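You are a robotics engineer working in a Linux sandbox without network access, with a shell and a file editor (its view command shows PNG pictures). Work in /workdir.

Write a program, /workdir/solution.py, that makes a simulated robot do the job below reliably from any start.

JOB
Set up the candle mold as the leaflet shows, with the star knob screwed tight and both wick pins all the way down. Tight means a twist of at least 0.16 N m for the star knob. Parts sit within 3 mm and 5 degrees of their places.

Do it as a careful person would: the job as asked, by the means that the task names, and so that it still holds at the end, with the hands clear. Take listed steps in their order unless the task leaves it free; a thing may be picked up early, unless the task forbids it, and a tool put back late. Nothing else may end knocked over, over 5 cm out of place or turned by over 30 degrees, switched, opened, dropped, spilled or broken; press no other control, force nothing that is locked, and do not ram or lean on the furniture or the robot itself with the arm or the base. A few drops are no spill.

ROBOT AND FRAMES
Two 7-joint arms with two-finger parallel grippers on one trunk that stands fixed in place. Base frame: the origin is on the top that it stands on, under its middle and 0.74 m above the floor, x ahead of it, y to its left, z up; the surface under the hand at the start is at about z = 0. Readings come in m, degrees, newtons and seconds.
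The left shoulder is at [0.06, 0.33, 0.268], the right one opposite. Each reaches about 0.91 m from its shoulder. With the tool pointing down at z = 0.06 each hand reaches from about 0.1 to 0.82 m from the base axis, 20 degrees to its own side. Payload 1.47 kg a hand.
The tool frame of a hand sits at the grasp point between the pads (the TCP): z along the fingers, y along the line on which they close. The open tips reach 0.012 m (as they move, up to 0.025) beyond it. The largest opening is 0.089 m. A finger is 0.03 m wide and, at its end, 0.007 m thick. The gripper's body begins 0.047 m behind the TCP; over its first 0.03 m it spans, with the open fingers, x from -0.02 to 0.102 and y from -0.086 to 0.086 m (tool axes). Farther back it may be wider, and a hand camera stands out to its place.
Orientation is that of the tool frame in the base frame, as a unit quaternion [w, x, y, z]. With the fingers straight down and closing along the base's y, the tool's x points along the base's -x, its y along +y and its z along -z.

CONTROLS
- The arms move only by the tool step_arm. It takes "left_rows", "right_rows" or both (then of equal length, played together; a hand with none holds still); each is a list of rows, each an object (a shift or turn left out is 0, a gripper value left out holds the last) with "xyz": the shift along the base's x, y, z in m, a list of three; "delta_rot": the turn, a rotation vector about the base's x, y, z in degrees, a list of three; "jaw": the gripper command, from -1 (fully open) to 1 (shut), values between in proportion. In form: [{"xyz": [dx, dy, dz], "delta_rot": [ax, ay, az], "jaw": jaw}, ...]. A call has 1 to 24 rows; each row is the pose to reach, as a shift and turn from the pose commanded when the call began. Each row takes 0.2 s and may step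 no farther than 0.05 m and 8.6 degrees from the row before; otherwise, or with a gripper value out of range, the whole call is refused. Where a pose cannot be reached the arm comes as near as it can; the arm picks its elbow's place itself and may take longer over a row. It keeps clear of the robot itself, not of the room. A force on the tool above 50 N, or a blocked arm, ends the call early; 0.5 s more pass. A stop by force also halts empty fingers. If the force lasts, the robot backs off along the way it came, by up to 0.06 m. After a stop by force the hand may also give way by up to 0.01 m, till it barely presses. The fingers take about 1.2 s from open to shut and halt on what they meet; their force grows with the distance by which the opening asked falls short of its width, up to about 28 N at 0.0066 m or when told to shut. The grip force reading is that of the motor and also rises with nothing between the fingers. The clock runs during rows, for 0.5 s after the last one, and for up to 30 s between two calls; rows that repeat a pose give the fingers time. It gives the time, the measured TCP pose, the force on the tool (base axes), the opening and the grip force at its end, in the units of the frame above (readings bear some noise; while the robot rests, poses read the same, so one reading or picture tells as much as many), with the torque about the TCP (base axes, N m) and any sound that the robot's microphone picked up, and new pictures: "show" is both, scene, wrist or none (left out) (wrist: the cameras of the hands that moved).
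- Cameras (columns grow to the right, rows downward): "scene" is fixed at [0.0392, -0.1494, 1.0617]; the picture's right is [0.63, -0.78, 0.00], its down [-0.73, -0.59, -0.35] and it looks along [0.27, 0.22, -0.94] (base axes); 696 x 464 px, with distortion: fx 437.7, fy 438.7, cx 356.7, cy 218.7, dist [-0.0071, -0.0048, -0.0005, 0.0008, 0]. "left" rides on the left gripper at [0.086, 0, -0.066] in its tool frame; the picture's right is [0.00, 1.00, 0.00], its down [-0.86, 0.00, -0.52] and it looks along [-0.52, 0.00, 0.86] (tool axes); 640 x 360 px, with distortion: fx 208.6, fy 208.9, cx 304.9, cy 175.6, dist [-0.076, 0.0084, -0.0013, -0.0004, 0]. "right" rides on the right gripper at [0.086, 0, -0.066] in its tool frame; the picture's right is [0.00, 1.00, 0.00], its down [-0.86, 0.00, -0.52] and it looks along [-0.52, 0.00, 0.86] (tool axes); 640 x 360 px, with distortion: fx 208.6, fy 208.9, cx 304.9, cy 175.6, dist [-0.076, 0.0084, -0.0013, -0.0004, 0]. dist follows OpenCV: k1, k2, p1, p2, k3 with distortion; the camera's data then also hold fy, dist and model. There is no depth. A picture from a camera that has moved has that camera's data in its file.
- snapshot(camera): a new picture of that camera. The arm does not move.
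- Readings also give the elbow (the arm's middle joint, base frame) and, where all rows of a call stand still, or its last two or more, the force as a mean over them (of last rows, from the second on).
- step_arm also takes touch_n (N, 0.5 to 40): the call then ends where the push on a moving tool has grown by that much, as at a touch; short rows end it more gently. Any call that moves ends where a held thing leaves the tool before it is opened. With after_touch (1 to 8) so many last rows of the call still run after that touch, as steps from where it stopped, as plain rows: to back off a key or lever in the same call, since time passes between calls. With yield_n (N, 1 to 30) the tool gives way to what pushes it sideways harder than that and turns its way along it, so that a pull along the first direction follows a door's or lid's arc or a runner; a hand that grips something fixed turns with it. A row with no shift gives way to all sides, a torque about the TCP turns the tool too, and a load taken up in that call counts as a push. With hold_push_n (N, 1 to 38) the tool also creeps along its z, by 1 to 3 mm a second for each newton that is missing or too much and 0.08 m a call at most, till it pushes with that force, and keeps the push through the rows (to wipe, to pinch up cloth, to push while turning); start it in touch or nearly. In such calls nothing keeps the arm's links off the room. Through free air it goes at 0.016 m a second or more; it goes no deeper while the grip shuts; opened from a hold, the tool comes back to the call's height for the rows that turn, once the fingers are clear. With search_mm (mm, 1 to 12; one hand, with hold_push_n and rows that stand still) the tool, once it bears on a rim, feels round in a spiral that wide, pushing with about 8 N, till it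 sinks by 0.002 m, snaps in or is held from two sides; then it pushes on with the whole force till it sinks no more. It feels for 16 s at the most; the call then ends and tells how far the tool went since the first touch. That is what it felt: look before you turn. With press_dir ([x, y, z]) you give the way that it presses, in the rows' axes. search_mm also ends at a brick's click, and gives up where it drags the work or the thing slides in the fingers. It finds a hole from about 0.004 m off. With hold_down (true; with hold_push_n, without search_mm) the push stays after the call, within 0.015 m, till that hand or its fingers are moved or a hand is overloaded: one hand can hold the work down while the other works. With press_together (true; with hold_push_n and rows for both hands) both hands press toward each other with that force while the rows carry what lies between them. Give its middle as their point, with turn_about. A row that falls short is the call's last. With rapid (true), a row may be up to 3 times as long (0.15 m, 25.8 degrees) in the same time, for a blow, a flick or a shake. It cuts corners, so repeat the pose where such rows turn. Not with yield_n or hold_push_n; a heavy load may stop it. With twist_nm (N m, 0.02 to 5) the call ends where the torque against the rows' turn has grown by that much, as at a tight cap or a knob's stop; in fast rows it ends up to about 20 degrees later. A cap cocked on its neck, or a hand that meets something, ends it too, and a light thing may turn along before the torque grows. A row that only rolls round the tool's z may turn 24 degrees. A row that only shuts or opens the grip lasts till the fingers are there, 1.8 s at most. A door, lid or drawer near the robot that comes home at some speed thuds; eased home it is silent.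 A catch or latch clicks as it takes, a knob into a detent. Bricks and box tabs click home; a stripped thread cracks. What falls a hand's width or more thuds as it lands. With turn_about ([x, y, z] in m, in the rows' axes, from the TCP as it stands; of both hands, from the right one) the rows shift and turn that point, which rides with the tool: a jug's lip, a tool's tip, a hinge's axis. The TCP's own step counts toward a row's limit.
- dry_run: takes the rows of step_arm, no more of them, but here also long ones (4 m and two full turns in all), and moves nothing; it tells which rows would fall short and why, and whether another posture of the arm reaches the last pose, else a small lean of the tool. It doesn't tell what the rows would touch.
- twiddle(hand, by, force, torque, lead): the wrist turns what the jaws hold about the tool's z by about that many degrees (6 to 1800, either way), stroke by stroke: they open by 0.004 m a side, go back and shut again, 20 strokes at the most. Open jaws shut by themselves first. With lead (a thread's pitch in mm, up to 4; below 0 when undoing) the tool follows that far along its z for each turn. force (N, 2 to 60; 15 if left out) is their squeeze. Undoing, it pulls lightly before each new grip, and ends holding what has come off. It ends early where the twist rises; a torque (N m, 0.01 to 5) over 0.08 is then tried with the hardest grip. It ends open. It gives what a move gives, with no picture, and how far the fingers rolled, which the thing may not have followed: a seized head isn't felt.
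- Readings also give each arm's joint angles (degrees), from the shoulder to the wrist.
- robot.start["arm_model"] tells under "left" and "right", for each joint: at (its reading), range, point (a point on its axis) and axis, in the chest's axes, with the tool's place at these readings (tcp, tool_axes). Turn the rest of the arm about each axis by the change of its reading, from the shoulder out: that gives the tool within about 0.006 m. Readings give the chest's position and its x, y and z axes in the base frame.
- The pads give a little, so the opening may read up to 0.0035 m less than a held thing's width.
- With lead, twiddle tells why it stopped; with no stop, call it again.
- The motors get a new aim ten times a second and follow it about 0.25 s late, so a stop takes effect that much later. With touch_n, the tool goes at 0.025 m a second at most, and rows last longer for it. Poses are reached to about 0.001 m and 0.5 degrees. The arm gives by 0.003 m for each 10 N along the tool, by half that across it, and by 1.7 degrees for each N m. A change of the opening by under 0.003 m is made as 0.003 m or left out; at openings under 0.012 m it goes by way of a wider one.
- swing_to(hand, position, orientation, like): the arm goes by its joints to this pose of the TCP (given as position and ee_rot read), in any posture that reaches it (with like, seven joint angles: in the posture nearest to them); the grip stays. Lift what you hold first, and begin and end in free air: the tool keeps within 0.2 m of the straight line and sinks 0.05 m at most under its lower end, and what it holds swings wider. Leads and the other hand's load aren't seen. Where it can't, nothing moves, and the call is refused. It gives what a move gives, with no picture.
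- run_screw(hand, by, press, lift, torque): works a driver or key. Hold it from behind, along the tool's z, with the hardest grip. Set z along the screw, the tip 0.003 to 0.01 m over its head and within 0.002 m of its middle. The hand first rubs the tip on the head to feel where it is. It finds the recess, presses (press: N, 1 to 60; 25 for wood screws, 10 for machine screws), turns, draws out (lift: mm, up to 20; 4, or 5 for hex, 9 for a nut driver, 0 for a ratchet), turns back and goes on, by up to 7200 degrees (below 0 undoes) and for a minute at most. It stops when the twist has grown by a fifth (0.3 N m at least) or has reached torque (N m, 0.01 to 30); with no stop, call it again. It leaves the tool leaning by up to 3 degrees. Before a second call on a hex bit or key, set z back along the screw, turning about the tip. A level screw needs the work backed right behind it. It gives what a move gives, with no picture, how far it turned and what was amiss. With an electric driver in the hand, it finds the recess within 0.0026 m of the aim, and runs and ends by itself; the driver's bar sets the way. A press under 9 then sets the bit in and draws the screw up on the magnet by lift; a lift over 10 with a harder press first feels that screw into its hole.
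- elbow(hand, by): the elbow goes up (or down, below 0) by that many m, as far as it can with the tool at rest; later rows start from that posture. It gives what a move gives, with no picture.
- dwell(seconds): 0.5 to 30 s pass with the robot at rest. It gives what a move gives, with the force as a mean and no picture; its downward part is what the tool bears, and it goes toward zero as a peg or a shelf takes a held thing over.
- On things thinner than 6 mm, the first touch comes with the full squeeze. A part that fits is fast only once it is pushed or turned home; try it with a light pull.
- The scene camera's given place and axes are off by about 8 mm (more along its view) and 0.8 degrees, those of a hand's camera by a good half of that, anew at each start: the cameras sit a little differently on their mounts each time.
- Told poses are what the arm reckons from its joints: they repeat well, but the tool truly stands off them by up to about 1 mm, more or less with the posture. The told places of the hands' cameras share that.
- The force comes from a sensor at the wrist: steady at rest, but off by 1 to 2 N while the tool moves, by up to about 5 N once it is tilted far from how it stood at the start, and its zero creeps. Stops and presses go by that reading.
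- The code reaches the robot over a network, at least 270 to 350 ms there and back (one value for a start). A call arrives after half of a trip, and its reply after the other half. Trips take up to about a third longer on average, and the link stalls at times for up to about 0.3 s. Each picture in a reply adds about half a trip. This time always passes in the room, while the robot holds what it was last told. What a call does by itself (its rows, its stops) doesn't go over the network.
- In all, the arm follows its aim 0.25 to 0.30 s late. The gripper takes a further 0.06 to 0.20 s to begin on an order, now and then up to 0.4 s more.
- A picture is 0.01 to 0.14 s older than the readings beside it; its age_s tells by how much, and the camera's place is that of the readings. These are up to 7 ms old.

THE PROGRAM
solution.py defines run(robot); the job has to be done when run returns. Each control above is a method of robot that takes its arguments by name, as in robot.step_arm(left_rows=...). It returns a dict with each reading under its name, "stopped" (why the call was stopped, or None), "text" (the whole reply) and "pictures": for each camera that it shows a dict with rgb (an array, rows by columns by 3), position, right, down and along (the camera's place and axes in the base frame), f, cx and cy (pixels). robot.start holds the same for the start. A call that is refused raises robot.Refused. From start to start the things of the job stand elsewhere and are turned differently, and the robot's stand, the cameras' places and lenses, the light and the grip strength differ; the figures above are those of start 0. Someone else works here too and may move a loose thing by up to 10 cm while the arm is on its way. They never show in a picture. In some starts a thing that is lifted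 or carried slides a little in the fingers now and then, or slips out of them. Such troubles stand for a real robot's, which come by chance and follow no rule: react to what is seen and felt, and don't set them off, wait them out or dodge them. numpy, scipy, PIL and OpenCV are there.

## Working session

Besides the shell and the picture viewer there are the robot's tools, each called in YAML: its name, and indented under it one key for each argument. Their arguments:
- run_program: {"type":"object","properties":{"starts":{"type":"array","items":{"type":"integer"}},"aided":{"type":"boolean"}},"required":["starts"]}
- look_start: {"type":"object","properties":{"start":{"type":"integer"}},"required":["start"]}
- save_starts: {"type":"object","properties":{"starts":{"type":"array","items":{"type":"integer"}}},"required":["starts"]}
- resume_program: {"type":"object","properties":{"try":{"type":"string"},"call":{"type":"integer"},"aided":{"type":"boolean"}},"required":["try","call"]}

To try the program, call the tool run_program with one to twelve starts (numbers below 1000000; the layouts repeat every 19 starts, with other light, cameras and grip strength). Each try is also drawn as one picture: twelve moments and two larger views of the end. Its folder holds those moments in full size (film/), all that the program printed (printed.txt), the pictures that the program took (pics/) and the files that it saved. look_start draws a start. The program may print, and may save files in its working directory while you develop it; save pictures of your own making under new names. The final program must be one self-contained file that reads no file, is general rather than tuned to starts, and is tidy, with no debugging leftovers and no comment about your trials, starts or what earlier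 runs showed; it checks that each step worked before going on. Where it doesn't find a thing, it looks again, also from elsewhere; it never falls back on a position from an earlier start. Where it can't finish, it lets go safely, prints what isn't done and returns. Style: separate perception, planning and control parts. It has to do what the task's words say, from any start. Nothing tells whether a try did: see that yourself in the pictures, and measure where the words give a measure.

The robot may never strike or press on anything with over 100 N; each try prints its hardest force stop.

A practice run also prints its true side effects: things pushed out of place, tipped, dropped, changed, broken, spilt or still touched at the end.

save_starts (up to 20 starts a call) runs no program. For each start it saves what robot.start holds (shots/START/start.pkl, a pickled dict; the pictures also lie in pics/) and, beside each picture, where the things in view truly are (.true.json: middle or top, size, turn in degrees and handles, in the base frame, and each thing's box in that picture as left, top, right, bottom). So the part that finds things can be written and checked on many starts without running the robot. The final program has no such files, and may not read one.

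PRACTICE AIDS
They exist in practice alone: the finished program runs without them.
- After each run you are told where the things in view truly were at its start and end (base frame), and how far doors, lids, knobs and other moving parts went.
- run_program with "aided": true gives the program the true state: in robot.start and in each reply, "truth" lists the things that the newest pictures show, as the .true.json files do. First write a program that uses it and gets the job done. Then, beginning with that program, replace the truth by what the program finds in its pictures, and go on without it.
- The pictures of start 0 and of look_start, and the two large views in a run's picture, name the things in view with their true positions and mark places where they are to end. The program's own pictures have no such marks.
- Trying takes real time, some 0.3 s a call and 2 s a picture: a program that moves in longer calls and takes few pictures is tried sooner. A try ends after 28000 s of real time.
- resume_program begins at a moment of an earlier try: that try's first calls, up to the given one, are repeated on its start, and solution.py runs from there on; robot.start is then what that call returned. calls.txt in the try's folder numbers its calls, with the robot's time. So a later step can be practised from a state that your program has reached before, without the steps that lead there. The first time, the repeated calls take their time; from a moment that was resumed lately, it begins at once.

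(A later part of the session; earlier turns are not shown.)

```bash
cd /workdir; cat dev/src/40_control.py dev/src/50_job.py
```

```text
# ======================================================================================================
# Control
# ======================================================================================================

SHORT_SWING = 20.0


def jaw_for(opening):
    return float(np.clip(1 - 2 * opening / FULL_OPENING, -1, 1))


class Hands:
    """Moves the arms and keeps their newest readings."""

    def __init__(self, robot):
        self.robot = robot
        self.state = robot.start
        self.aims = {}

    def ask(self, control, **arguments):
        try:
            return getattr(self.robot, control)(**arguments)
        except self.robot.Refused as refusal:
            raise Barred(f"{control} was refused: {refusal}") from None

    def act(self, control, **arguments):
        """Calls a control that moves; returns why it was stopped, or None."""
        self.state, self.aims = self.ask(control, **arguments), {}
        return self.state["stopped"]

    def picture(self, side):
        return self.ask("snapshot", camera=side)["pictures"][side]

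    def pose(self, side):
        w, x, y, z = self.state[side + "_ee_rot"]
        return frame(Rotation.from_quat([x, y, z, w]).as_matrix(), self.state[side + "_position"])

    def is_at(self, side, pose, distance, angle):
        way, turn = difference(self.pose(side), pose)
        return np.linalg.norm(way) < distance and np.linalg.norm(turn) < angle

    def aim(self, side):
        """The pose from which rows count: the one last commanded or, where that is not known, the measured one."""
        known = side in self.aims and self.is_at(side, self.aims[side], 0.002, 1.5)
        return self.aims[side] if known else self.pose(side)

    def joints(self, side):
        return np.array(self.state[side + "_joint angles"], float)

    def opening(self, side):
        return self.state[side + "_opening"]

    def holds(self, side, width):
        """Whether the shut fingers have something of about this width between them."""
        return 0.75 * width < self.opening(side) < width + 0.005

    def height(self, side):
        return self.state[side + "_position"][2]

    def load(self, side):
        """The force that pulls the hand down."""
        return -self.state[side + "_contact_force"][2]

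    def twist(self, side):
        """The torque with which the hand turns something about the fingers' line, clockwise as it sees it."""
        return -np.dot(self.state[side + "_ft_torque"], self.pose(side)[:3, 2])

    def swing(self, arm, joints):
        """Swings to a posture; where the robot finds no way that far, it is given the way in halves."""
        start, pose = self.joints(arm.side), arm.tool(joints)
        x, y, z, w = Rotation.from_matrix(pose[:3, :3]).as_quat().tolist()
        try:
            stopped = self.act("swing_to", hand=arm.side, position=pose[:3, 3].tolist(), orientation=[w, x, y, z],
                               like=joints.tolist())
        except Barred:
            if np.abs(joints - start).max() < SHORT_SWING:
                raise
            self.swing(arm, (start + joints) / 2)
            return self.swing(arm, joints)
        if stopped:
            raise Trouble(f"the {arm.side} arm was stopped on its way: {stopped}")
        self.aims[arm.side] = pose

    def play(self, side, poses, **options):
        """Plays one row for each pose; returns why it was stopped, or None."""
        start = self.aim(side)
        rows = [{"xyz": way.tolist(), "delta_rot": turn.tolist()}
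                for way, turn in (difference(start, pose) for pose in poses)]
        stopped = self.act("step_arm", **{side + "_rows": rows}, **options)
        if not stopped and "hold_push_n" not in options:
            self.aims[side] = poses[-1]
        return stopped

    def move(self, side, corners, step=0.04, **options):
        """Goes along straight lines through the corners."""
        corners = [self.aim(side)] + corners
        for stretch in range(13):
            poses = [pose for a, b in zip(corners, corners[1:])
                     for pose in between(a, b, min(step * 1.3 ** stretch, 0.048), 8.0)]
            if len(poses) <= 24:
                break
        return self.play(side, poses, **options)

    def go(self, side, corners, **options):
        """The same through free air, where any stop or shortfall is trouble."""
        stopped = self.move(side, corners, **options)
        if stopped or not self.is_at(side, corners[-1], 0.006, 4):
            raise Trouble(f"the {side} hand did not arrive: {stopped or 'it fell short'}")

    def lift(self, side, by, **options):
        return self.move(side, [moved(self.aim(side), by * UP)], **options)

    def sink(self, side, depth, pace):
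        """Goes straight down, at this pace (m a row), till the hand touches something."""
        return self.lift(side, -depth, step=pace, touch_n=3)

    def press(self, side, newtons):
        self.play(side, [self.aim(side)] * 3, hold_push_n=newtons, press_dir=[0, 0, -1])

    def roll(self, side, degrees, pace, **options):
        """Turns the hand about its fingers' line, clockwise as the hand sees it."""
        turns = np.linspace(0, degrees, int(np.ceil(abs(degrees) / pace)) + 1)[1:]
        rows = [{"delta_rot": (turn * self.pose(side)[:3, 2]).tolist()} for turn in turns]
        return self.act("step_arm", **{side + "_rows": rows}, **options)

    def grip(self, side, opening):
        """Drives the fingers to an opening; returns the one that they reach."""
        if abs(self.opening(side) - opening) > 0.003:
            aims = self.aims
            self.act("step_arm", **{side + "_rows": [{"jaw": jaw_for(opening)}]})
            self.aims = aims
        return self.opening(side)

    def lower(self, side, height):
        """Feels its way down toward a height of the hand; returns by how much it stays above that."""
        for _ in range(4):
            start = self.height(side)
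            long_way = [(start - 0.008, 0.001), (height + 0.008, 0.004)] if start - height > 0.03 else []
            for goal, pace in long_way + [(height - 0.002, 0.001)]:
                if self.height(side) > goal and self.sink(side, self.height(side) - goal, pace):
                    break
            touch = self.height(side)
            self.press(side, 5)
            if self.height(side) - height < 0.002 or touch - self.height(side) < 0.001:
                break
        return self.height(side) - height

    def start_thread(self, arm):
        """Turns the held knob onto the post under a light push; returns whether it then stands a light pull."""
        side = arm.side
        turn = min(float(arm.room_to_roll(self.joints(side))), 200.0)
        self.roll(side, turn, 12, hold_push_n=4, twist_nm=SNUG_TWIST)
        height = self.height(side)
        for _ in range(8):
            self.lift(side, 0.0008)
            if self.load(side) > 2.0:
                return True
            if self.height(side) > height + 0.002:
                break
        self.lift(side, 0.005)
        self.roll(side, -turn, 20)
        return False

    def tighten(self, arm):
        """Grips the knob and turns it in small steps, under a push that keeps the base from turning along.

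        The torque scatters while the fingers hold the knob, so it is read at rest. Returns whether two of the
        last three readings show the full twist.
        """
        side = arm.side
        if arm.room_to_roll(self.joints(side)) < 50:
            self.roll(side, -60, 20)
        zero, twists, tight = self.twist(side), [], False
        if abs(self.grip(side, 0) - STAR_FLATS) < 0.006:
            self.press(side, 13)
            while not tight and len(twists) < 20 and not self.roll(side, 2.5, 1.25):
                twists.append(self.twist(side) - zero)
                tight = sum(twist > TIGHT_TWIST for twist in twists[-3:]) >= 2
            self.press(side, 1)
        return tight

    def screw_down(self, arm):
        """Runs the knob down its thread till it is snug and then tightens it; returns whether it is tight."""
        for _ in range(8):
            snug = self.act("twiddle", hand=arm.side, by=1800, lead=THREAD_PITCH_MM, torque=SNUG_TWIST)
            if snug and self.tighten(arm):
                return True
        return False


# ======================================================================================================
# The job
# ======================================================================================================

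STEPS = [("seal", -1), ("seal", 1), ("tube", -1), ("tube", 1), ("yoke", 0), ("knob", 0), ("pin", -1), ("pin", 1)]
TRIES_A_STEP = 20
PECKS = 0.0012 * np.array([(0, 0), (1, 0), (-1, 0), (0, 1), (0, -1), (2, 0), (-2, 0),
                           (1.2, 1.2), (-1.2, 1.2), (1.2, -1.2), (-1.2, -1.2)])
PIN_SLIDE = 0.025


@dataclass
class Hold:
    """A part in a hand: how it was taken, where it sits in the tool frame, and how often fitting it has failed."""
    side: str
    transfer: Transfer
    place: np.ndarray
    failures: int = 0


class Job:
    def __init__(self, robot):
        self.hands = Hands(robot)
        self.arms = {side: Arm(side, robot.start) for side in SIDES}
        self.scene = Scene([arm.column(0.065) for arm in self.arms.values()])
        self.planner = Planner(self.arms, self.scene, self.hands.joints)
        self.mounts = {side: Mount(carry(invert(self.hands.pose(side)), robot.start["pictures"][side]["position"]))
                       for side in SIDES}
        self.side = SIDES[0]
        self.hold = None
        self.way_back = []
        self.trying = None
        self.knob_tight = False

    # ---- Getting about and looking

    @property
    def mold(self):
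        if not self.scene.of_kind("base"):
            raise Moved("the base is not where it was")
        return self.scene.of_kind("base")[0]

    def swing_to(self, side, goal):
        hands, barred = self.hands, []
        load = Thing(self.scene.held.kind, self.hold.place) if self.hold and self.hold.side == side else None
        while np.abs(hands.joints(side) - goal).max() > 2:
            space = self.planner.space(side, other_joints=hands.joints(OTHER[side]))
            path = len(barred) < 8 and Route(space, hands.joints(side), goal, hands.opening(side), load, barred).find()
            if not path:
                raise Barred(f"no free way was found for the {side} arm")
            try:
                for joints in path:
                    hands.swing(self.arms[side], joints)
                return
            except Barred:
                barred.append((hands.joints(side), joints))

    def park(self, side):
        if not self.hands.is_at(side, self.arms[side].tool(self.planner.rest[side]), 0.02, 20):
            self.swing_to(side, self.planner.rest[side])

    def travel(self, side, joints):
        self.park(OTHER[side])
        self.side = side
        self.swing_to(side, joints)

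    def view(self, side):
        if self.hold:
            self.scene.held.pose = self.hands.pose(self.hold.side) @ self.hold.place
        return View(self.hands.picture(side), self.mounts[side], self.hands.pose(side), self.hands.opening(side))

    def views_from(self, side, postures):
        """Takes a picture from each posture that the arm can get to."""
        for joints in postures:
            if joints is not None:
                try:
                    self.travel(side, joints)
                except Trouble as trouble:
                    print(f"A view is left out: {trouble}.")
                else:
                    yield self.view(side)

    def look_over_table(self):
        """Finds the table, the leaflet, the base and some marks roughly, from high up; returns the views."""
        scene, views = self.scene, []
        self.planner.unseen = [box(0.8, 1.4, 0, 0.28, x=0.65)]
        for side in SIDES:
            self.hands.lift(side, max(LOOKOUT_HEIGHT - self.hands.height(side), 0))
        for lookouts in (LOOKOUTS, MORE_LOOKOUTS):
            scene.things = []
            for side in SIDES[::-1]:
                views += self.views_from(side, self.planner.high_views(side, lookouts))
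            scene.map_table(views)
            scene.discover(views, views, ("leaflet", "base", "board", "seal", "yoke"))
            if not scene.missing("leaflet") and not scene.missing("base"):
                return views
        raise Stuck("the leaflet or the base was not found")

    def survey(self):
        """Learns how each camera sits by looking at the base from three sides, and then finds all things."""
        scene, planner = self.scene, self.planner
        overviews = self.look_over_table()
        planner.unseen = [box(0.9, 1.4, 0, 0.135, x=0.6)]
        views = list(overviews)
        for side in SIDES:
            close = list(self.views_from(side, planner.round_views(side, self.mold.middle)))
            mount = self.mounts[side]
            mount.pose, mount.doubt = frame(), MOUNT_DOUBT
            far = [view for view in overviews if view.mount is mount]
            if len(close) < 2 or not scene.calibrate(mount, far + close):
                raise Moved("the views of the base do not agree")
            views += close
        scene.start_anew(overviews, views)
        planner.unseen = []

    def search(self, needed):
        """Looks for whatever is missing, from one place after another, till the needed kinds are all found."""
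        views = [self.view(self.side)]
        more = (view for side in (self.side, OTHER[self.side])
                for view in self.views_from(side, self.planner.high_views(side, LOOKOUTS + MORE_LOOKOUTS)))
        while views[-1] is not None:
            self.scene.discover(views[-2:], views, [kind for kind in KIT if self.scene.missing(kind)])
            if not any(self.scene.missing(kind) for kind in needed):
                return
            views.append(next(more, None))

    def look_at(self, target, earlier=()):
        """Measures the target, its neighbours and what the hand holds; ends the try if any has moved."""
        view = self.view(self.side)
        if self.hold:
            self.check_hold(view)
        if self.scene.update([*earlier, view], target.middle, target) > 0.007:
            raise Moved(f"things at the {target.kind} are not as they were")
        return view

    # ---- Taking and letting go

    def slipped(self):
        return self.hold is not None and not self.hands.holds(self.hold.side, self.hold.transfer.grasp.width)

    def check_hold(self, view):
        if self.slipped():
            raise Moved(f"the {self.scene.held.kind} slipped out")
        tool = self.hands.pose(self.hold.side)
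        if not self.scene.measure_held(view, tool, self.hands.opening(self.hold.side)):
            print(f"The {self.scene.held.kind} does not show well in the hand.")
        self.hold.place = invert(tool) @ self.scene.held.pose

    def take(self, transfer):
        part, grasp, visit = transfer.part, transfer.grasp, transfer.take
        side, (above, near, at) = visit.side, visit.way_in
        planned = at @ invert(grasp.pose)
        self.hands.grip(side, grasp.wide)
        self.travel(side, visit.joints)
        first = self.look_at(part)
        self.way_back = [above]
        self.hands.go(side, [near])
        self.look_at(part, [first])
        change = nearest_twin(part.kind, part.pose, planned) @ invert(planned)
        self.way_back = [change @ near, above]
        self.hands.go(side, [change @ near, change @ at], step=0.008, touch_n=5)
        tool = self.hands.pose(side)
        self.hands.grip(side, 0)
        if not self.hands.holds(side, grasp.width):
            self.hands.grip(side, grasp.wide)
            raise Trouble(f"the fingers did not close on the {part.kind} as planned")
        self.hold, self.scene.held = Hold(side, transfer, invert(tool) @ change @ planned), part
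        self.way_back = [moved(corner, (change @ at - at)[:3, 3]) for corner in visit.way_out]
        self.back_away()
        self.check_hold(self.view(side))

    def back_away(self):
        """Draws the hand back into free air, also after a part has slipped out on that way."""
        corners, self.way_back = self.way_back, []
        if corners and self.hands.move(self.side, corners) and self.slipped():
            self.hands.move(self.side, corners[-1:])

    def let_go(self, visit):
        """Opens the fingers and draws them back; returns the part."""
        side, part = self.side, self.scene.held
        part.pose = self.hands.pose(side) @ self.hold.place
        self.hands.grip(side, self.hold.transfer.grasp.wide)
        self.hold = self.scene.held = None
        self.way_back = [visit.way_out[-1]]
        self.hands.move(side, [self.hands.aim(side) @ shift(z=-BACK_OFF)], step=0.02)
        return part

    def plan_put(self, goal):
        hold = self.hold
        grasp = replace(hold.transfer.grasp, pose=invert(hold.place))
        return self.planner.put(hold.side, self.scene.held, grasp, goal, self.hands.joints(hold.side))

    def set_down(self):
        """Puts the held part on bare mat: where that was planned, or else nearby, upright or as it is held."""
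        side, part, planned = self.hold.side, self.scene.held, self.hold.transfer.goal
        nearby = [itertools.islice(self.planner.stopovers(part, part.middle, attitude), 10)
                  for attitude in (frame(), part.pose)]
        goals = itertools.chain([] if planned.on_mold else [planned], *nearby)
        visit = next(filter(None, map(self.plan_put, goals)), None)
        if visit is None:
            raise Trouble(f"no place was found to set the {part.kind} down")
        pose = visit.way_in[-1] @ self.hold.place
        self.travel(side, visit.joints)
        view = self.view(side)
        self.check_hold(view)
        if self.scene.update([view], pose[:3, 3]) > 0.007:
            raise Moved("things near the bare mat are not as they were")
        self.way_back = [visit.way_in[0]]
        self.hands.go(side, [moved(pose, 0.005 * UP) @ invert(self.hold.place)])
        self.hands.sink(side, 0.006 if visit.gap else 0.012, 0.001)
        self.let_go(visit)
        part.pose = nearest_twin(part.kind, moved(part.pose, -part.points()[:, 2].min() * UP), frame())
        if part.tilt < 5 or part.kind == "yoke":
            self.scene.update([self.view(side)], part.middle, part)
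        else:  # It comes to rest in its own way, and is looked for afresh.
            self.scene.lose(part)
        self.back_away()

    # ---- Fitting

    def sight(self, step, like):
        """Measures the seat and the held part; returns the tool pose, turned like another, that seats the part."""
        (kind, end), view = step, self.look_at(self.mold)
        seat, tool = self.mold.pose @ seat_of(kind, end), self.hands.pose(self.side)
        if kind == "pin":
            seat = self.scene.pin_seat(self.mold, end, view)
            self.hold.place = invert(tool) @ swivel_to_tip(view, self.scene.held.pose, tool[:3, 1])
        return nearest_twin(kind, seat, like, any_turn=kind == "knob") @ invert(self.hold.place)

    def insert(self, step, visit):
        """Lowers the held part into its seat; where it lands on a rim, it tries again a little to the side.

        A pin that binds on the last stretch is left to slide the rest of the way.
        """
        side, kind, hands = self.side, step[0], self.hands
        entry, like = ENTRY_DEPTH[kind], visit.way_in[-1] @ self.hold.place
        hover, play = (entry + 0.025, PIN_SLIDE - visit.gap) if kind == "pin" else (entry + 0.01, 0.003)
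        tool = self.sight(step, like)
        for peck in PECKS:
            self.way_back = [moved(tool, hover * UP), visit.way_in[0]]
            hands.go(side, self.way_back[:1], step=0.015)
            tool = self.sight(step, like)
            ahead = unit(tool[:3, 0] * (1, 1, 0))
            tool = moved(tool, peck[0] * ahead + peck[1] * np.cross(UP, ahead))
            hands.go(side, [moved(tool, (entry + 0.003) * UP)], step=0.008)
            if kind == "knob":
                hands.lower(side, tool[2, 3] + entry)
                if hands.start_thread(self.arms[side]):
                    self.knob_tight = hands.screw_down(self.arms[side])
                    return
            elif hands.lower(side, tool[2, 3] + visit.gap) < play:
                return
        raise Trouble(f"the {kind} does not go in")

    def deliver(self, step):
        """Puts the held part into its seat and checks that it sits there; sets it down if it is held unsuitably."""
        kind, end = step
        suits = self.scene.held.kind == kind and self.hold.failures < (3 if kind == "pin" else 1)
        visit = suits and self.plan_put(Goal(self.mold.pose @ seat_of(kind, end), True))
        if not visit:
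            self.set_down()
            return
        self.travel(self.hold.side, visit.joints)
        self.insert(step, visit)
        part = self.let_go(visit)
        if not self.scene.seat(part, end, self.view(self.side)):
            self.knob_tight &= kind != "knob"
            raise Trouble(f"the {kind} does not sit in its place")
        self.back_away()

    # ---- The order of things

    def steps_left(self):
        fitted = [part for mold in self.scene.of_kind("base") for part in mold.fitted] or self.scene.last_fitted
        done = {(part.kind, round(part.pose[0, 3] / CAVITY_X)) for part in fitted}
        return [step for step in STEPS if step not in done]

    def work_on(self, step):
        if not self.scene.calibrated:
            self.survey()
        if any(self.scene.missing(kind) for kind in KIT):
            self.search(("base", step[0]))
        if not self.hold:
            parts = self.scene.of_kind(step[0])
            if not parts:
                raise Stuck(f"no {step[0]} was found")
            transfer = self.planner.fetch(parts, Goal(self.mold.pose @ seat_of(*step), True))
            self.trying = (step[0], transfer.take.side, transfer.grasp.pitch)
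            self.take(transfer)
        self.deliver(step)

    def recover(self, trouble, kind):
        """Backs away, and makes sure that the next try rests on a new look or takes another way."""
        self.back_away()
        if self.slipped():
            self.hands.grip(self.hold.side, self.hold.transfer.grasp.wide)
            self.scene.lose(self.scene.held)
            self.hold = self.scene.held = None
        elif isinstance(trouble, Stuck):
            for part in self.scene.of_kind(kind):
                self.scene.lose(part)
        elif not isinstance(trouble, Moved):
            self.planner.setbacks[self.trying] = 2 * self.planner.setbacks[self.trying] + 3
            if self.hold:
                self.hold.failures += 1

    def assemble(self):
        tries = Counter()
        while self.steps_left() and tries[self.steps_left()[0]] < TRIES_A_STEP:
            step, self.trying = self.steps_left()[0], None
            tries[step] += 1
            try:
                self.work_on(step)
            except Trouble as trouble:
                print(f"At the {step[0]}: {trouble}.")
                tries[step] += 4 * isinstance(trouble, Stuck)
                self.recover(trouble, step[0])

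    def finish(self):
        """Sets down what is still held, takes the hands away and tells how the job stands."""
        for _ in range(3):
            try:
                if self.hold:
                    self.set_down()
                self.park(self.side)
                break
            except Trouble as trouble:
                print(f"While clearing away: {trouble}.")
                self.recover(trouble, None)
        left = [f"a {kind} is not fitted" for kind, _ in self.steps_left()]
        left += ["the knob is not tight"] * (not self.knob_tight)
        print("Not done: " + ", ".join(left) + "." if left else "The mold is set up.")


def run(robot):
    job = Job(robot)
    job.assemble()
    job.finish()
```

```bash
cd /workdir; cat dev/src/38_planner.py; cat dev/plan1.py; ls runs/037_start128; grep -n -i "seal" runs/037_start128/log.txt | head -40
```

```text
THREAD_START = 150.0
STOPOVER_COST, HIGHEST_COST = 1.5, 40
OPEN_PLACE = np.array([0.45, -0.2, 0.0])

# An overturned part is let go in one of these attitudes: (least tilt that counts as overturned, attitudes).
RIGHTING = {"seal": (100, list(spin("y", (55, 62)))), "yoke": (60, [spin("y", 90)]),
            "knob": (100, [spin("y", 88) @ spin("z", 30)])}
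FREE_TURN = {"seal": 180, "tube": 45, "yoke": 90, "knob": 45, "pin": 45}

# Places from which the left hand looks over the table, and the right one mirrored: (x, y, yaw, pitch).
LOOKOUTS = ((0.32, 0.2, 0, 15), (0.5, 0.0, -90, 15))
MORE_LOOKOUTS = ((0.4, 0.3, 90, 15), (0.55, 0.1, 0, 15), (0.4, 0.1, 160, 10))
LOOKOUT_HEIGHT = 0.38


def downward(x, y, z, yaw, pitch=0.0):
    return shift(x, y, z) @ spin("z", yaw) @ spin("x", 180) @ spin("y", pitch)


@dataclass
class Goal:
    """Where a part is to be put: into its seat, or down on the mat, turned by up to some angle, to be taken anew."""
    pose: np.ndarray
    on_mold: bool
    free_turn: float = 180.0


@dataclass
class Transfer:
    cost: float
    part: Thing
    grasp: Grasp
    take: Visit
    goal: Goal


class Planner:
    """Chooses arms, grasps and ways for the scene as it is known."""

    def __init__(self, arms, scene, joints_of):
        self.arms, self.scene, self.joints_of = arms, scene, joints_of
        self.unseen = []
        self.setbacks = Counter()
        self.rest = {}
        for side, arm in arms.items():
            postures = arm.postures(downward(0.2, 0.6 * OUTWARD[side], 0.40, 60 * OUTWARD[side]))
            self.rest[side] = postures[arm.strain(postures).argmin()]

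    def space(self, side, without=None, other_joints=None):
        """What an arm has to avoid, with the other arm at rest unless its joints are given."""
        solids = [solid for thing in self.scene.things if thing not in (without, self.scene.held)
                  for solid in thing.solids()]
        return Space(self.arms[side], solids + self.unseen, self.arms[OTHER[side]],
                     self.rest[OTHER[side]] if other_joints is None else other_joints)

    def posture(self, side, pose):
        """The easiest free posture for a tool pose, or None."""
        postures = self.arms[side].postures(pose)
        if len(postures):
            postures = postures[self.space(side).path_gaps(postures, FULL_OPENING) > 0.005]
        return postures[self.arms[side].strain(postures).argmin()] if len(postures) else None

    def high_views(self, side, lookouts):
        for x, y, yaw, pitch in lookouts:
            yield self.posture(side, downward(x, y * OUTWARD[side], LOOKOUT_HEIGHT, yaw * OUTWARD[side], pitch))

    def round_views(self, side, middle):
        """Postures that look at a point on the table from three sides."""
        for turn in bearing(middle - self.arms[side].shoulder) + np.array([-100, 0, 100]):
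            postures = (self.posture(side, downward(*middle[:2], z, turn) @ shift(-0.03)) for z in (0.2, 0.27))
            yield from itertools.islice((joints for joints in postures if joints is not None), 1)

    def put(self, side, part, grasp, goal, joints):
        """The visit that puts a held part at its goal, or None.

        The knob has to sit in line with the wrist. If the fingers are in the way, a part may be let go
        a little over the mat, and a pin a little over its seat.
        """
        screwing = goal.on_mold and part.kind == "knob"
        if screwing and not grasp.in_line:
            return None
        if goal.on_mold:
            poses = goal.pose @ twins_of(part.kind, any_turn=screwing)
        else:
            twins, middle = goal.pose @ twins_of(part.kind, 2), Thing(part.kind, goal.pose).middle
            tools = twins @ grasp.pose
            poses = (shift(*middle) @ spin("z", np.arange(-goal.free_turn, goal.free_turn, 15))
                     @ moved(twins[np.argmin(np.abs(tools[:, 2, 1]) + tools[:, 2, 2])], -middle))
        space, gaps = self.space(side, part), [0.0]
        if part.kind == "pin" or not goal.on_mold:
            gaps += [0.008, 0.016] + [0.03, 0.045] * (part.kind == "seal")
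        for gap in gaps:
            lift = 0.01 + (ENTRY_DEPTH[part.kind] - gap) * goal.on_mold
            visit = best_visit(space, part.kind, shift(z=0.003 + gap) @ poses, grasp, joints, False, lift,
                               THREAD_START * screwing)
            if visit:
                return replace(visit, cost=visit.cost + 200 * gap, gap=gap)
        return None

    def takes(self, part, stands_for=None, fineness=1):
        """The ways of taking a part: (least cost, part, grasp, a function that plans the visit)."""
        on_mold = any(np.linalg.norm((part.middle - mold.middle)[:2]) < 0.08 for mold in self.scene.of_kind("base"))
        lift = ENTRY_DEPTH[part.kind] + 0.01 if on_mold else 0.05 if part.kind == "pin" else 0.02
        poses = part.pose @ twins_of(part.kind, 12 / fineness)
        grasps = [*usual_grasps(part.kind), *other_grasps(part.kind, 15 // fineness)]
        return [(grasp.cost + self.setbacks[part.kind, side, grasp.pitch], stands_for or part, grasp,
                 cache(partial(best_visit, space, part.kind, poses, grasp, self.joints_of(side), True, lift)))
                for side in SIDES for space in [self.space(side, stands_for or part)] for grasp in grasps]

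    def transfer(self, takes, goal, limit):
        """The cheapest of the takes, if there is one under the limit, after which the part can be put at the goal."""
        best = None
        for cost, part, grasp, plan in sorted(takes, key=lambda take: take[0]):
            if cost + 1.5 > limit:
                break
            take = not (goal.on_mold and part.kind == "knob" and not grasp.in_line) and plan()
            put = take and cost + take.cost + 0.5 < limit and self.put(take.side, part, grasp, goal, take.joints)
            if put and cost + take.cost + put.cost < limit:
                best = Transfer(cost + take.cost + put.cost, part, grasp, take, goal)
                limit = best.cost
        return best

    def stopovers(self, part, near, attitude=np.eye(4)):
        """Goals on bare mat, apart from everything and from each other, nearest to a point first.

        A part that is not upright there has its top toward the robot, give or take its free turn.
        """
        spots, lying = self.scene.bare_spots, Thing(part.kind, frame(attitude[:3, :3]))
        foot = np.r_[lying.middle[:2], lying.points()[:, 2].min()]
        for solid in self.scene.solids(part):
            spots = spots[solid.distance(spots + 0.005 * UP) > 0.05 + part.size / 2]
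        while len(spots):
            spot = spots[np.linalg.norm(spots - near, axis=1).argmin()]
            spots = spots[np.linalg.norm(spots - spot, axis=1) > 0.07]
            pose = shift(*spot) @ spin("z", bearing(-spot) - bearing(attitude[:3, 2])) @ moved(lying.pose, -foot)
            yield Goal(pose, False, 180 if lying.tilt < 5 else FREE_TURN[part.kind])

    def by_stopover(self, part, takes, seat, limit):
        """The cheapest transfer that stands the part where it is easily fitted from; its cost includes that."""
        best = None
        for near in ((part.middle + seat.pose[:3, 3]) / 2, OPEN_PLACE):
            for stop in itertools.islice(self.stopovers(part, near), 4):
                second = self.transfer(self.takes(Thing(part.kind, stop.pose), part), seat, min(limit - 3, 7))
                first = second and self.transfer(takes, stop, limit - second.cost - STOPOVER_COST)
                if first:
                    best = replace(first, cost=first.cost + second.cost + STOPOVER_COST)
                    limit = best.cost - 1
        return best

    def to_open_place(self, part, takes):
        """A transfer that turns an overturned part a good way back, or else just brings it to an open place.

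        The knob is laid on its side and the yoke stood on its end. A seal is leant on its edge and tips upright.
        """
        overturned, turned = RIGHTING.get(part.kind, (180, []))
        for attitude in turned * (part.tilt > overturned) + [part.pose]:
            stops = (stop for stop in self.stopovers(part, OPEN_PLACE, attitude)
                     if np.linalg.norm(stop.pose[:2, 3] - part.pose[:2, 3]) > 0.06)
            for stop in itertools.islice(stops, 5):
                if transfer := self.transfer(takes, stop, HIGHEST_COST):
                    return transfer
        return None

    def fetch(self, parts, seat):
        """A transfer of one of the parts into the seat, or to a place from which that is easier."""
        for fineness in (1, 3):
            takes = {part: self.takes(part, fineness=fineness) for part in parts}
            best = self.transfer(sum(takes.values(), []), seat, HIGHEST_COST)
            for part in parts:
                if part.kind != "pin" and (best is None or best.cost > 8):
                    best = self.by_stopover(part, takes[part], seat, best.cost if best else HIGHEST_COST) or best
            for part in parts:
                best = best or self.to_open_place(part, takes[part])
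            if best:
                return best
        raise Stuck(f"no way was found to take the {parts[0].kind}")
"""planning-only test: plan1.py layout[:variant] ...   variant: rN random layout N; kind=attitude drop"""
import sys,time,numpy as np
from mock1 import Mock,S
def scatter(m,t,rng,att,near=None):
    for _ in range(500):
        R=S.spin('z',rng.uniform(0,360))@(S.spin('x',att) if t.kind=='yoke' else S.spin('y',att)@S.spin('z',30))
        c=(near if near is not None else t.middle)*(1,1,0); d=rng.normal(size=3)*(0.06,0.06,0); u=S.Thing(t.kind,R); u.pose=S.moved(R,c+d-u.middle*(1,1,0)-(0,0,u.points()[:,2].min()))
        P=np.vstack([x.surface() for x in u.solids()])
        for b in m.things:
            if b.kind=='board' and b.solids()[0].distance(P*(1,1,0)+(0,0,0.004)).max()<0: u.pose[2,3]+=0.0091; P[:,2]+=0.0091
        if all(x.distance(P).min()>(0 if o.kind=='board' else 0.012) for o in m.things if o is not t for x in o.solids()) and m.table[2]+0.07<u.middle[1]<m.table[3]-0.07 and 0.15<u.middle[0]<min(0.85,m.table[1]-0.07): t.pose=u.pose; return
STAT=[]
def run(arg):
    st,_,var=arg.partition(':'); m=Mock(int(st)); t0=time.process_time(); out=[]; first=[]
    if var.startswith('r'):
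        rng=np.random.default_rng(int(var[1:])*100+int(st)); b=max([t for t in m.things if t.kind=='board'],key=lambda b:-min(np.linalg.norm(b.middle-k.middle) for k in m.things if k.kind=='knob'))
        for k,atts in (('seal',[0]),('tube',[0,0,90]),('knob',[0,0,0,54,90])):
            t=min([t for t in m.things if t.kind==k],key=lambda t:np.linalg.norm(t.middle-b.middle)); scatter(m,t,rng,rng.choice(atts),b.middle)
    elif var:
        k,_,att=var.partition('='); att,_,seed=att.partition('/'); rng=np.random.default_rng(int(seed or 0)*100+int(st)); t=[t for t in m.things if t.kind==k][-1]; scatter(m,t,rng,float(att),(t.middle+m.base.middle)/2); first=[k]
    sc=S.Scene([a.column(0.065) for a in m.arms.values()]); sc.things=m.things; x0,x1,y0,y1=m.table
    sc.bare_spots=S.lattice(np.arange(0.14,x1-0.04,0.02),np.arange(y0+0.04,y1-0.04,0.02),(0,))
    P=S.Planner(m.arms,sc,m.q.get); m.q.update(P.rest)
    def swing(h,q,load=None):
        r=S.Route(P.space(h,other_joints=m.q[S.OTHER[h]]),m.q[h],q,0.06,load,[]).find()
        if r is None: out.append('NOWAY')
        elif load is not None:
            Q=np.vstack([np.linspace(a,b,12) for a,b in zip([m.q[h]]+r,r)]); X=m.arms[h].tool(Q)[:,:3,3]; up=X[:,2].max()-max(X[0,2],X[-1,2]); ln=np.linalg.norm(np.diff(X,axis=0),axis=1).sum()
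            out[-1]+=f'<{len(r)} {up*100:.0f} {ln*100:.0f} j{np.abs(np.diff(Q,axis=0)).max(1).sum():.0f}>'; STAT.append((up,ln))
        elif len(r)>3: out.append(f'~{len(r)}')
        m.q[h]=q
    for step in S.STEPS:
        quick=first and step[0] not in first
        for k in range(6):
            seat=S.Goal(m.base.pose@S.seat_of(*step),True); t1=time.process_time()
            if quick: part=sc.of_kind(step[0])[0]; break
            try: tr=P.fetch(sc.of_kind(step[0]),seat)
            except S.Trouble: out.append(f'FAIL:{step[0]}[{time.process_time()-t1:.0f}s]'); part=min(sc.of_kind(step[0]),key=lambda t:-t.tilt); print('   ',part.kind,part.middle.round(3),round(part.tilt),round(np.degrees(np.arctan2(part.pose[1,2],part.pose[0,2])))); break
            h=tr.take.side; part=tr.part; dt=time.process_time()-t1
            out.append(f'{step[0][:2]}:{h[0]}{tr.grasp.pitch}({tr.cost:.0f})'+'*'*(not tr.goal.on_mold)+(f'[{dt:.0f}s]' if dt>6 else ''))
            if np.abs(m.q[S.OTHER[h]]-P.rest[S.OTHER[h]]).max()>1: swing(S.OTHER[h],P.rest[S.OTHER[h]])
            swing(h,tr.take.joints); m.q[h]=m.arms[h].follow(m.q[h],tr.take.way_in[1:]+tr.take.way_out)[-1] if m.arms[h].follow(m.q[h],tr.take.way_in[1:]+tr.take.way_out) is not None else m.q[h]
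            sc.held=part; put=P.put(h,part,tr.grasp,tr.goal,m.q[h])
            if put is None: out.append('NOPUT'); sc.held=None; break
            swing(h,put.joints,S.Thing(part.kind,S.invert(tr.grasp.pose))); sc.held=None
            part.pose=put.way_in[-1]@S.invert(tr.grasp.pose); part.pose[2,3]-=part.points()[:,2].min(); q=m.arms[h].follow(m.q[h],put.way_in[1:]+put.way_out); m.q[h]=m.q[h] if q is None else q[-1]
            if tr.goal.on_mold: break
            out[-1]+=f'{part.tilt:.0f}g{put.gap}' if part.tilt>2 else ''
            if part.kind in('yoke','seal') and part.tilt<(80 if part.kind=='yoke' else 68): part.pose=S.shift(*part.pose[:2,3])@S.spin('z',S.heading(part.pose))
        else: out.append('LOOP')
        sc.things.remove(part); m.base.fitted.append(S.Thing(step[0],S.seat_of(*step)))
    print(arg,' '.join(out),f'cpu {time.process_time()-t0:.0f}',flush=True)
for a in sys.argv[1:]: run(a)
print('loaded',len(STAT),'mean rise/len',np.mean(STAT,0).round(3),'high',sum(u>0.1 for u,_ in STAT))
calls.txt
film
film.png
log.txt
pics
printed.txt
solution.py
view001.pkl
view002.pkl
view003.pkl
view004.pkl
view005.pkl
view006.pkl
view007.pkl
view008.pkl
view009.pkl
view010.pkl
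view011.pkl
view012.pkl
view013.pkl
view014.pkl
view015.pkl
view016.pkl
view017.pkl
view018.pkl
view019.pkl
view020.pkl
view021.pkl
view022.pkl
view023.pkl
view024.pkl
view025.pkl
view026.pkl
view027.pkl
view028.pkl
view029.pkl
view030.pkl
view031.pkl
view032.pkl
view033.pkl
view034.pkl
view035.pkl
view036.pkl
view037.pkl
view038.pkl
view039.pkl
view040.pkl
view041.pkl
view042.pkl
view043.pkl
view044.pkl
view045.pkl
view046.pkl
view047.pkl
view048.pkl
view049.pkl
view050.pkl
view051.pkl
view052.pkl
view053.pkl
view054.pkl
view055.pkl
view056.pkl
view057.pkl
view058.pkl
29:<< survey [('leaflet', [397.0, 143.0, 1.0], 0), ('base', [252.0, 115.0, 1.0], 0), ('board', [260.0, -125.0, -0.0], 0), ('board', [260.0, 325.0, 0.0], 0), ('tube', [266.0, 369.0, 9.0], 0), ('tube', [460.0, -211.0, 23.0], 90), ('seal', [206.0, 283.0, 9.0], 0), ('seal', [162.0, -104.0, 7.0], 18), ('pin', [272.0, -80.0, 11.0], 0), ('holder', [272.0, -80.0, 0.0], 0), ('pin', [274.0, 281.0, 11.0], 0), ('holder', [274.0, 281.0, 0.0], 0), ('yoke', [332.0, 325.0, 9.0], 0), ('knob', [266.0, -192.0, 9.0], 0)]
40:<< look_at ('seal', None, 0.89)
44:<< look_at ('seal', None, 0.87)
77:report seal 0.89 [0.6, 0.1, 0.1] 0.3
86:<< look_at ('seal', None, 0.97)
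90:<< look_at ('seal', None, 0.95)
123:report seal 0.88 [1.4, 0.5, -0.4] 0.7
```

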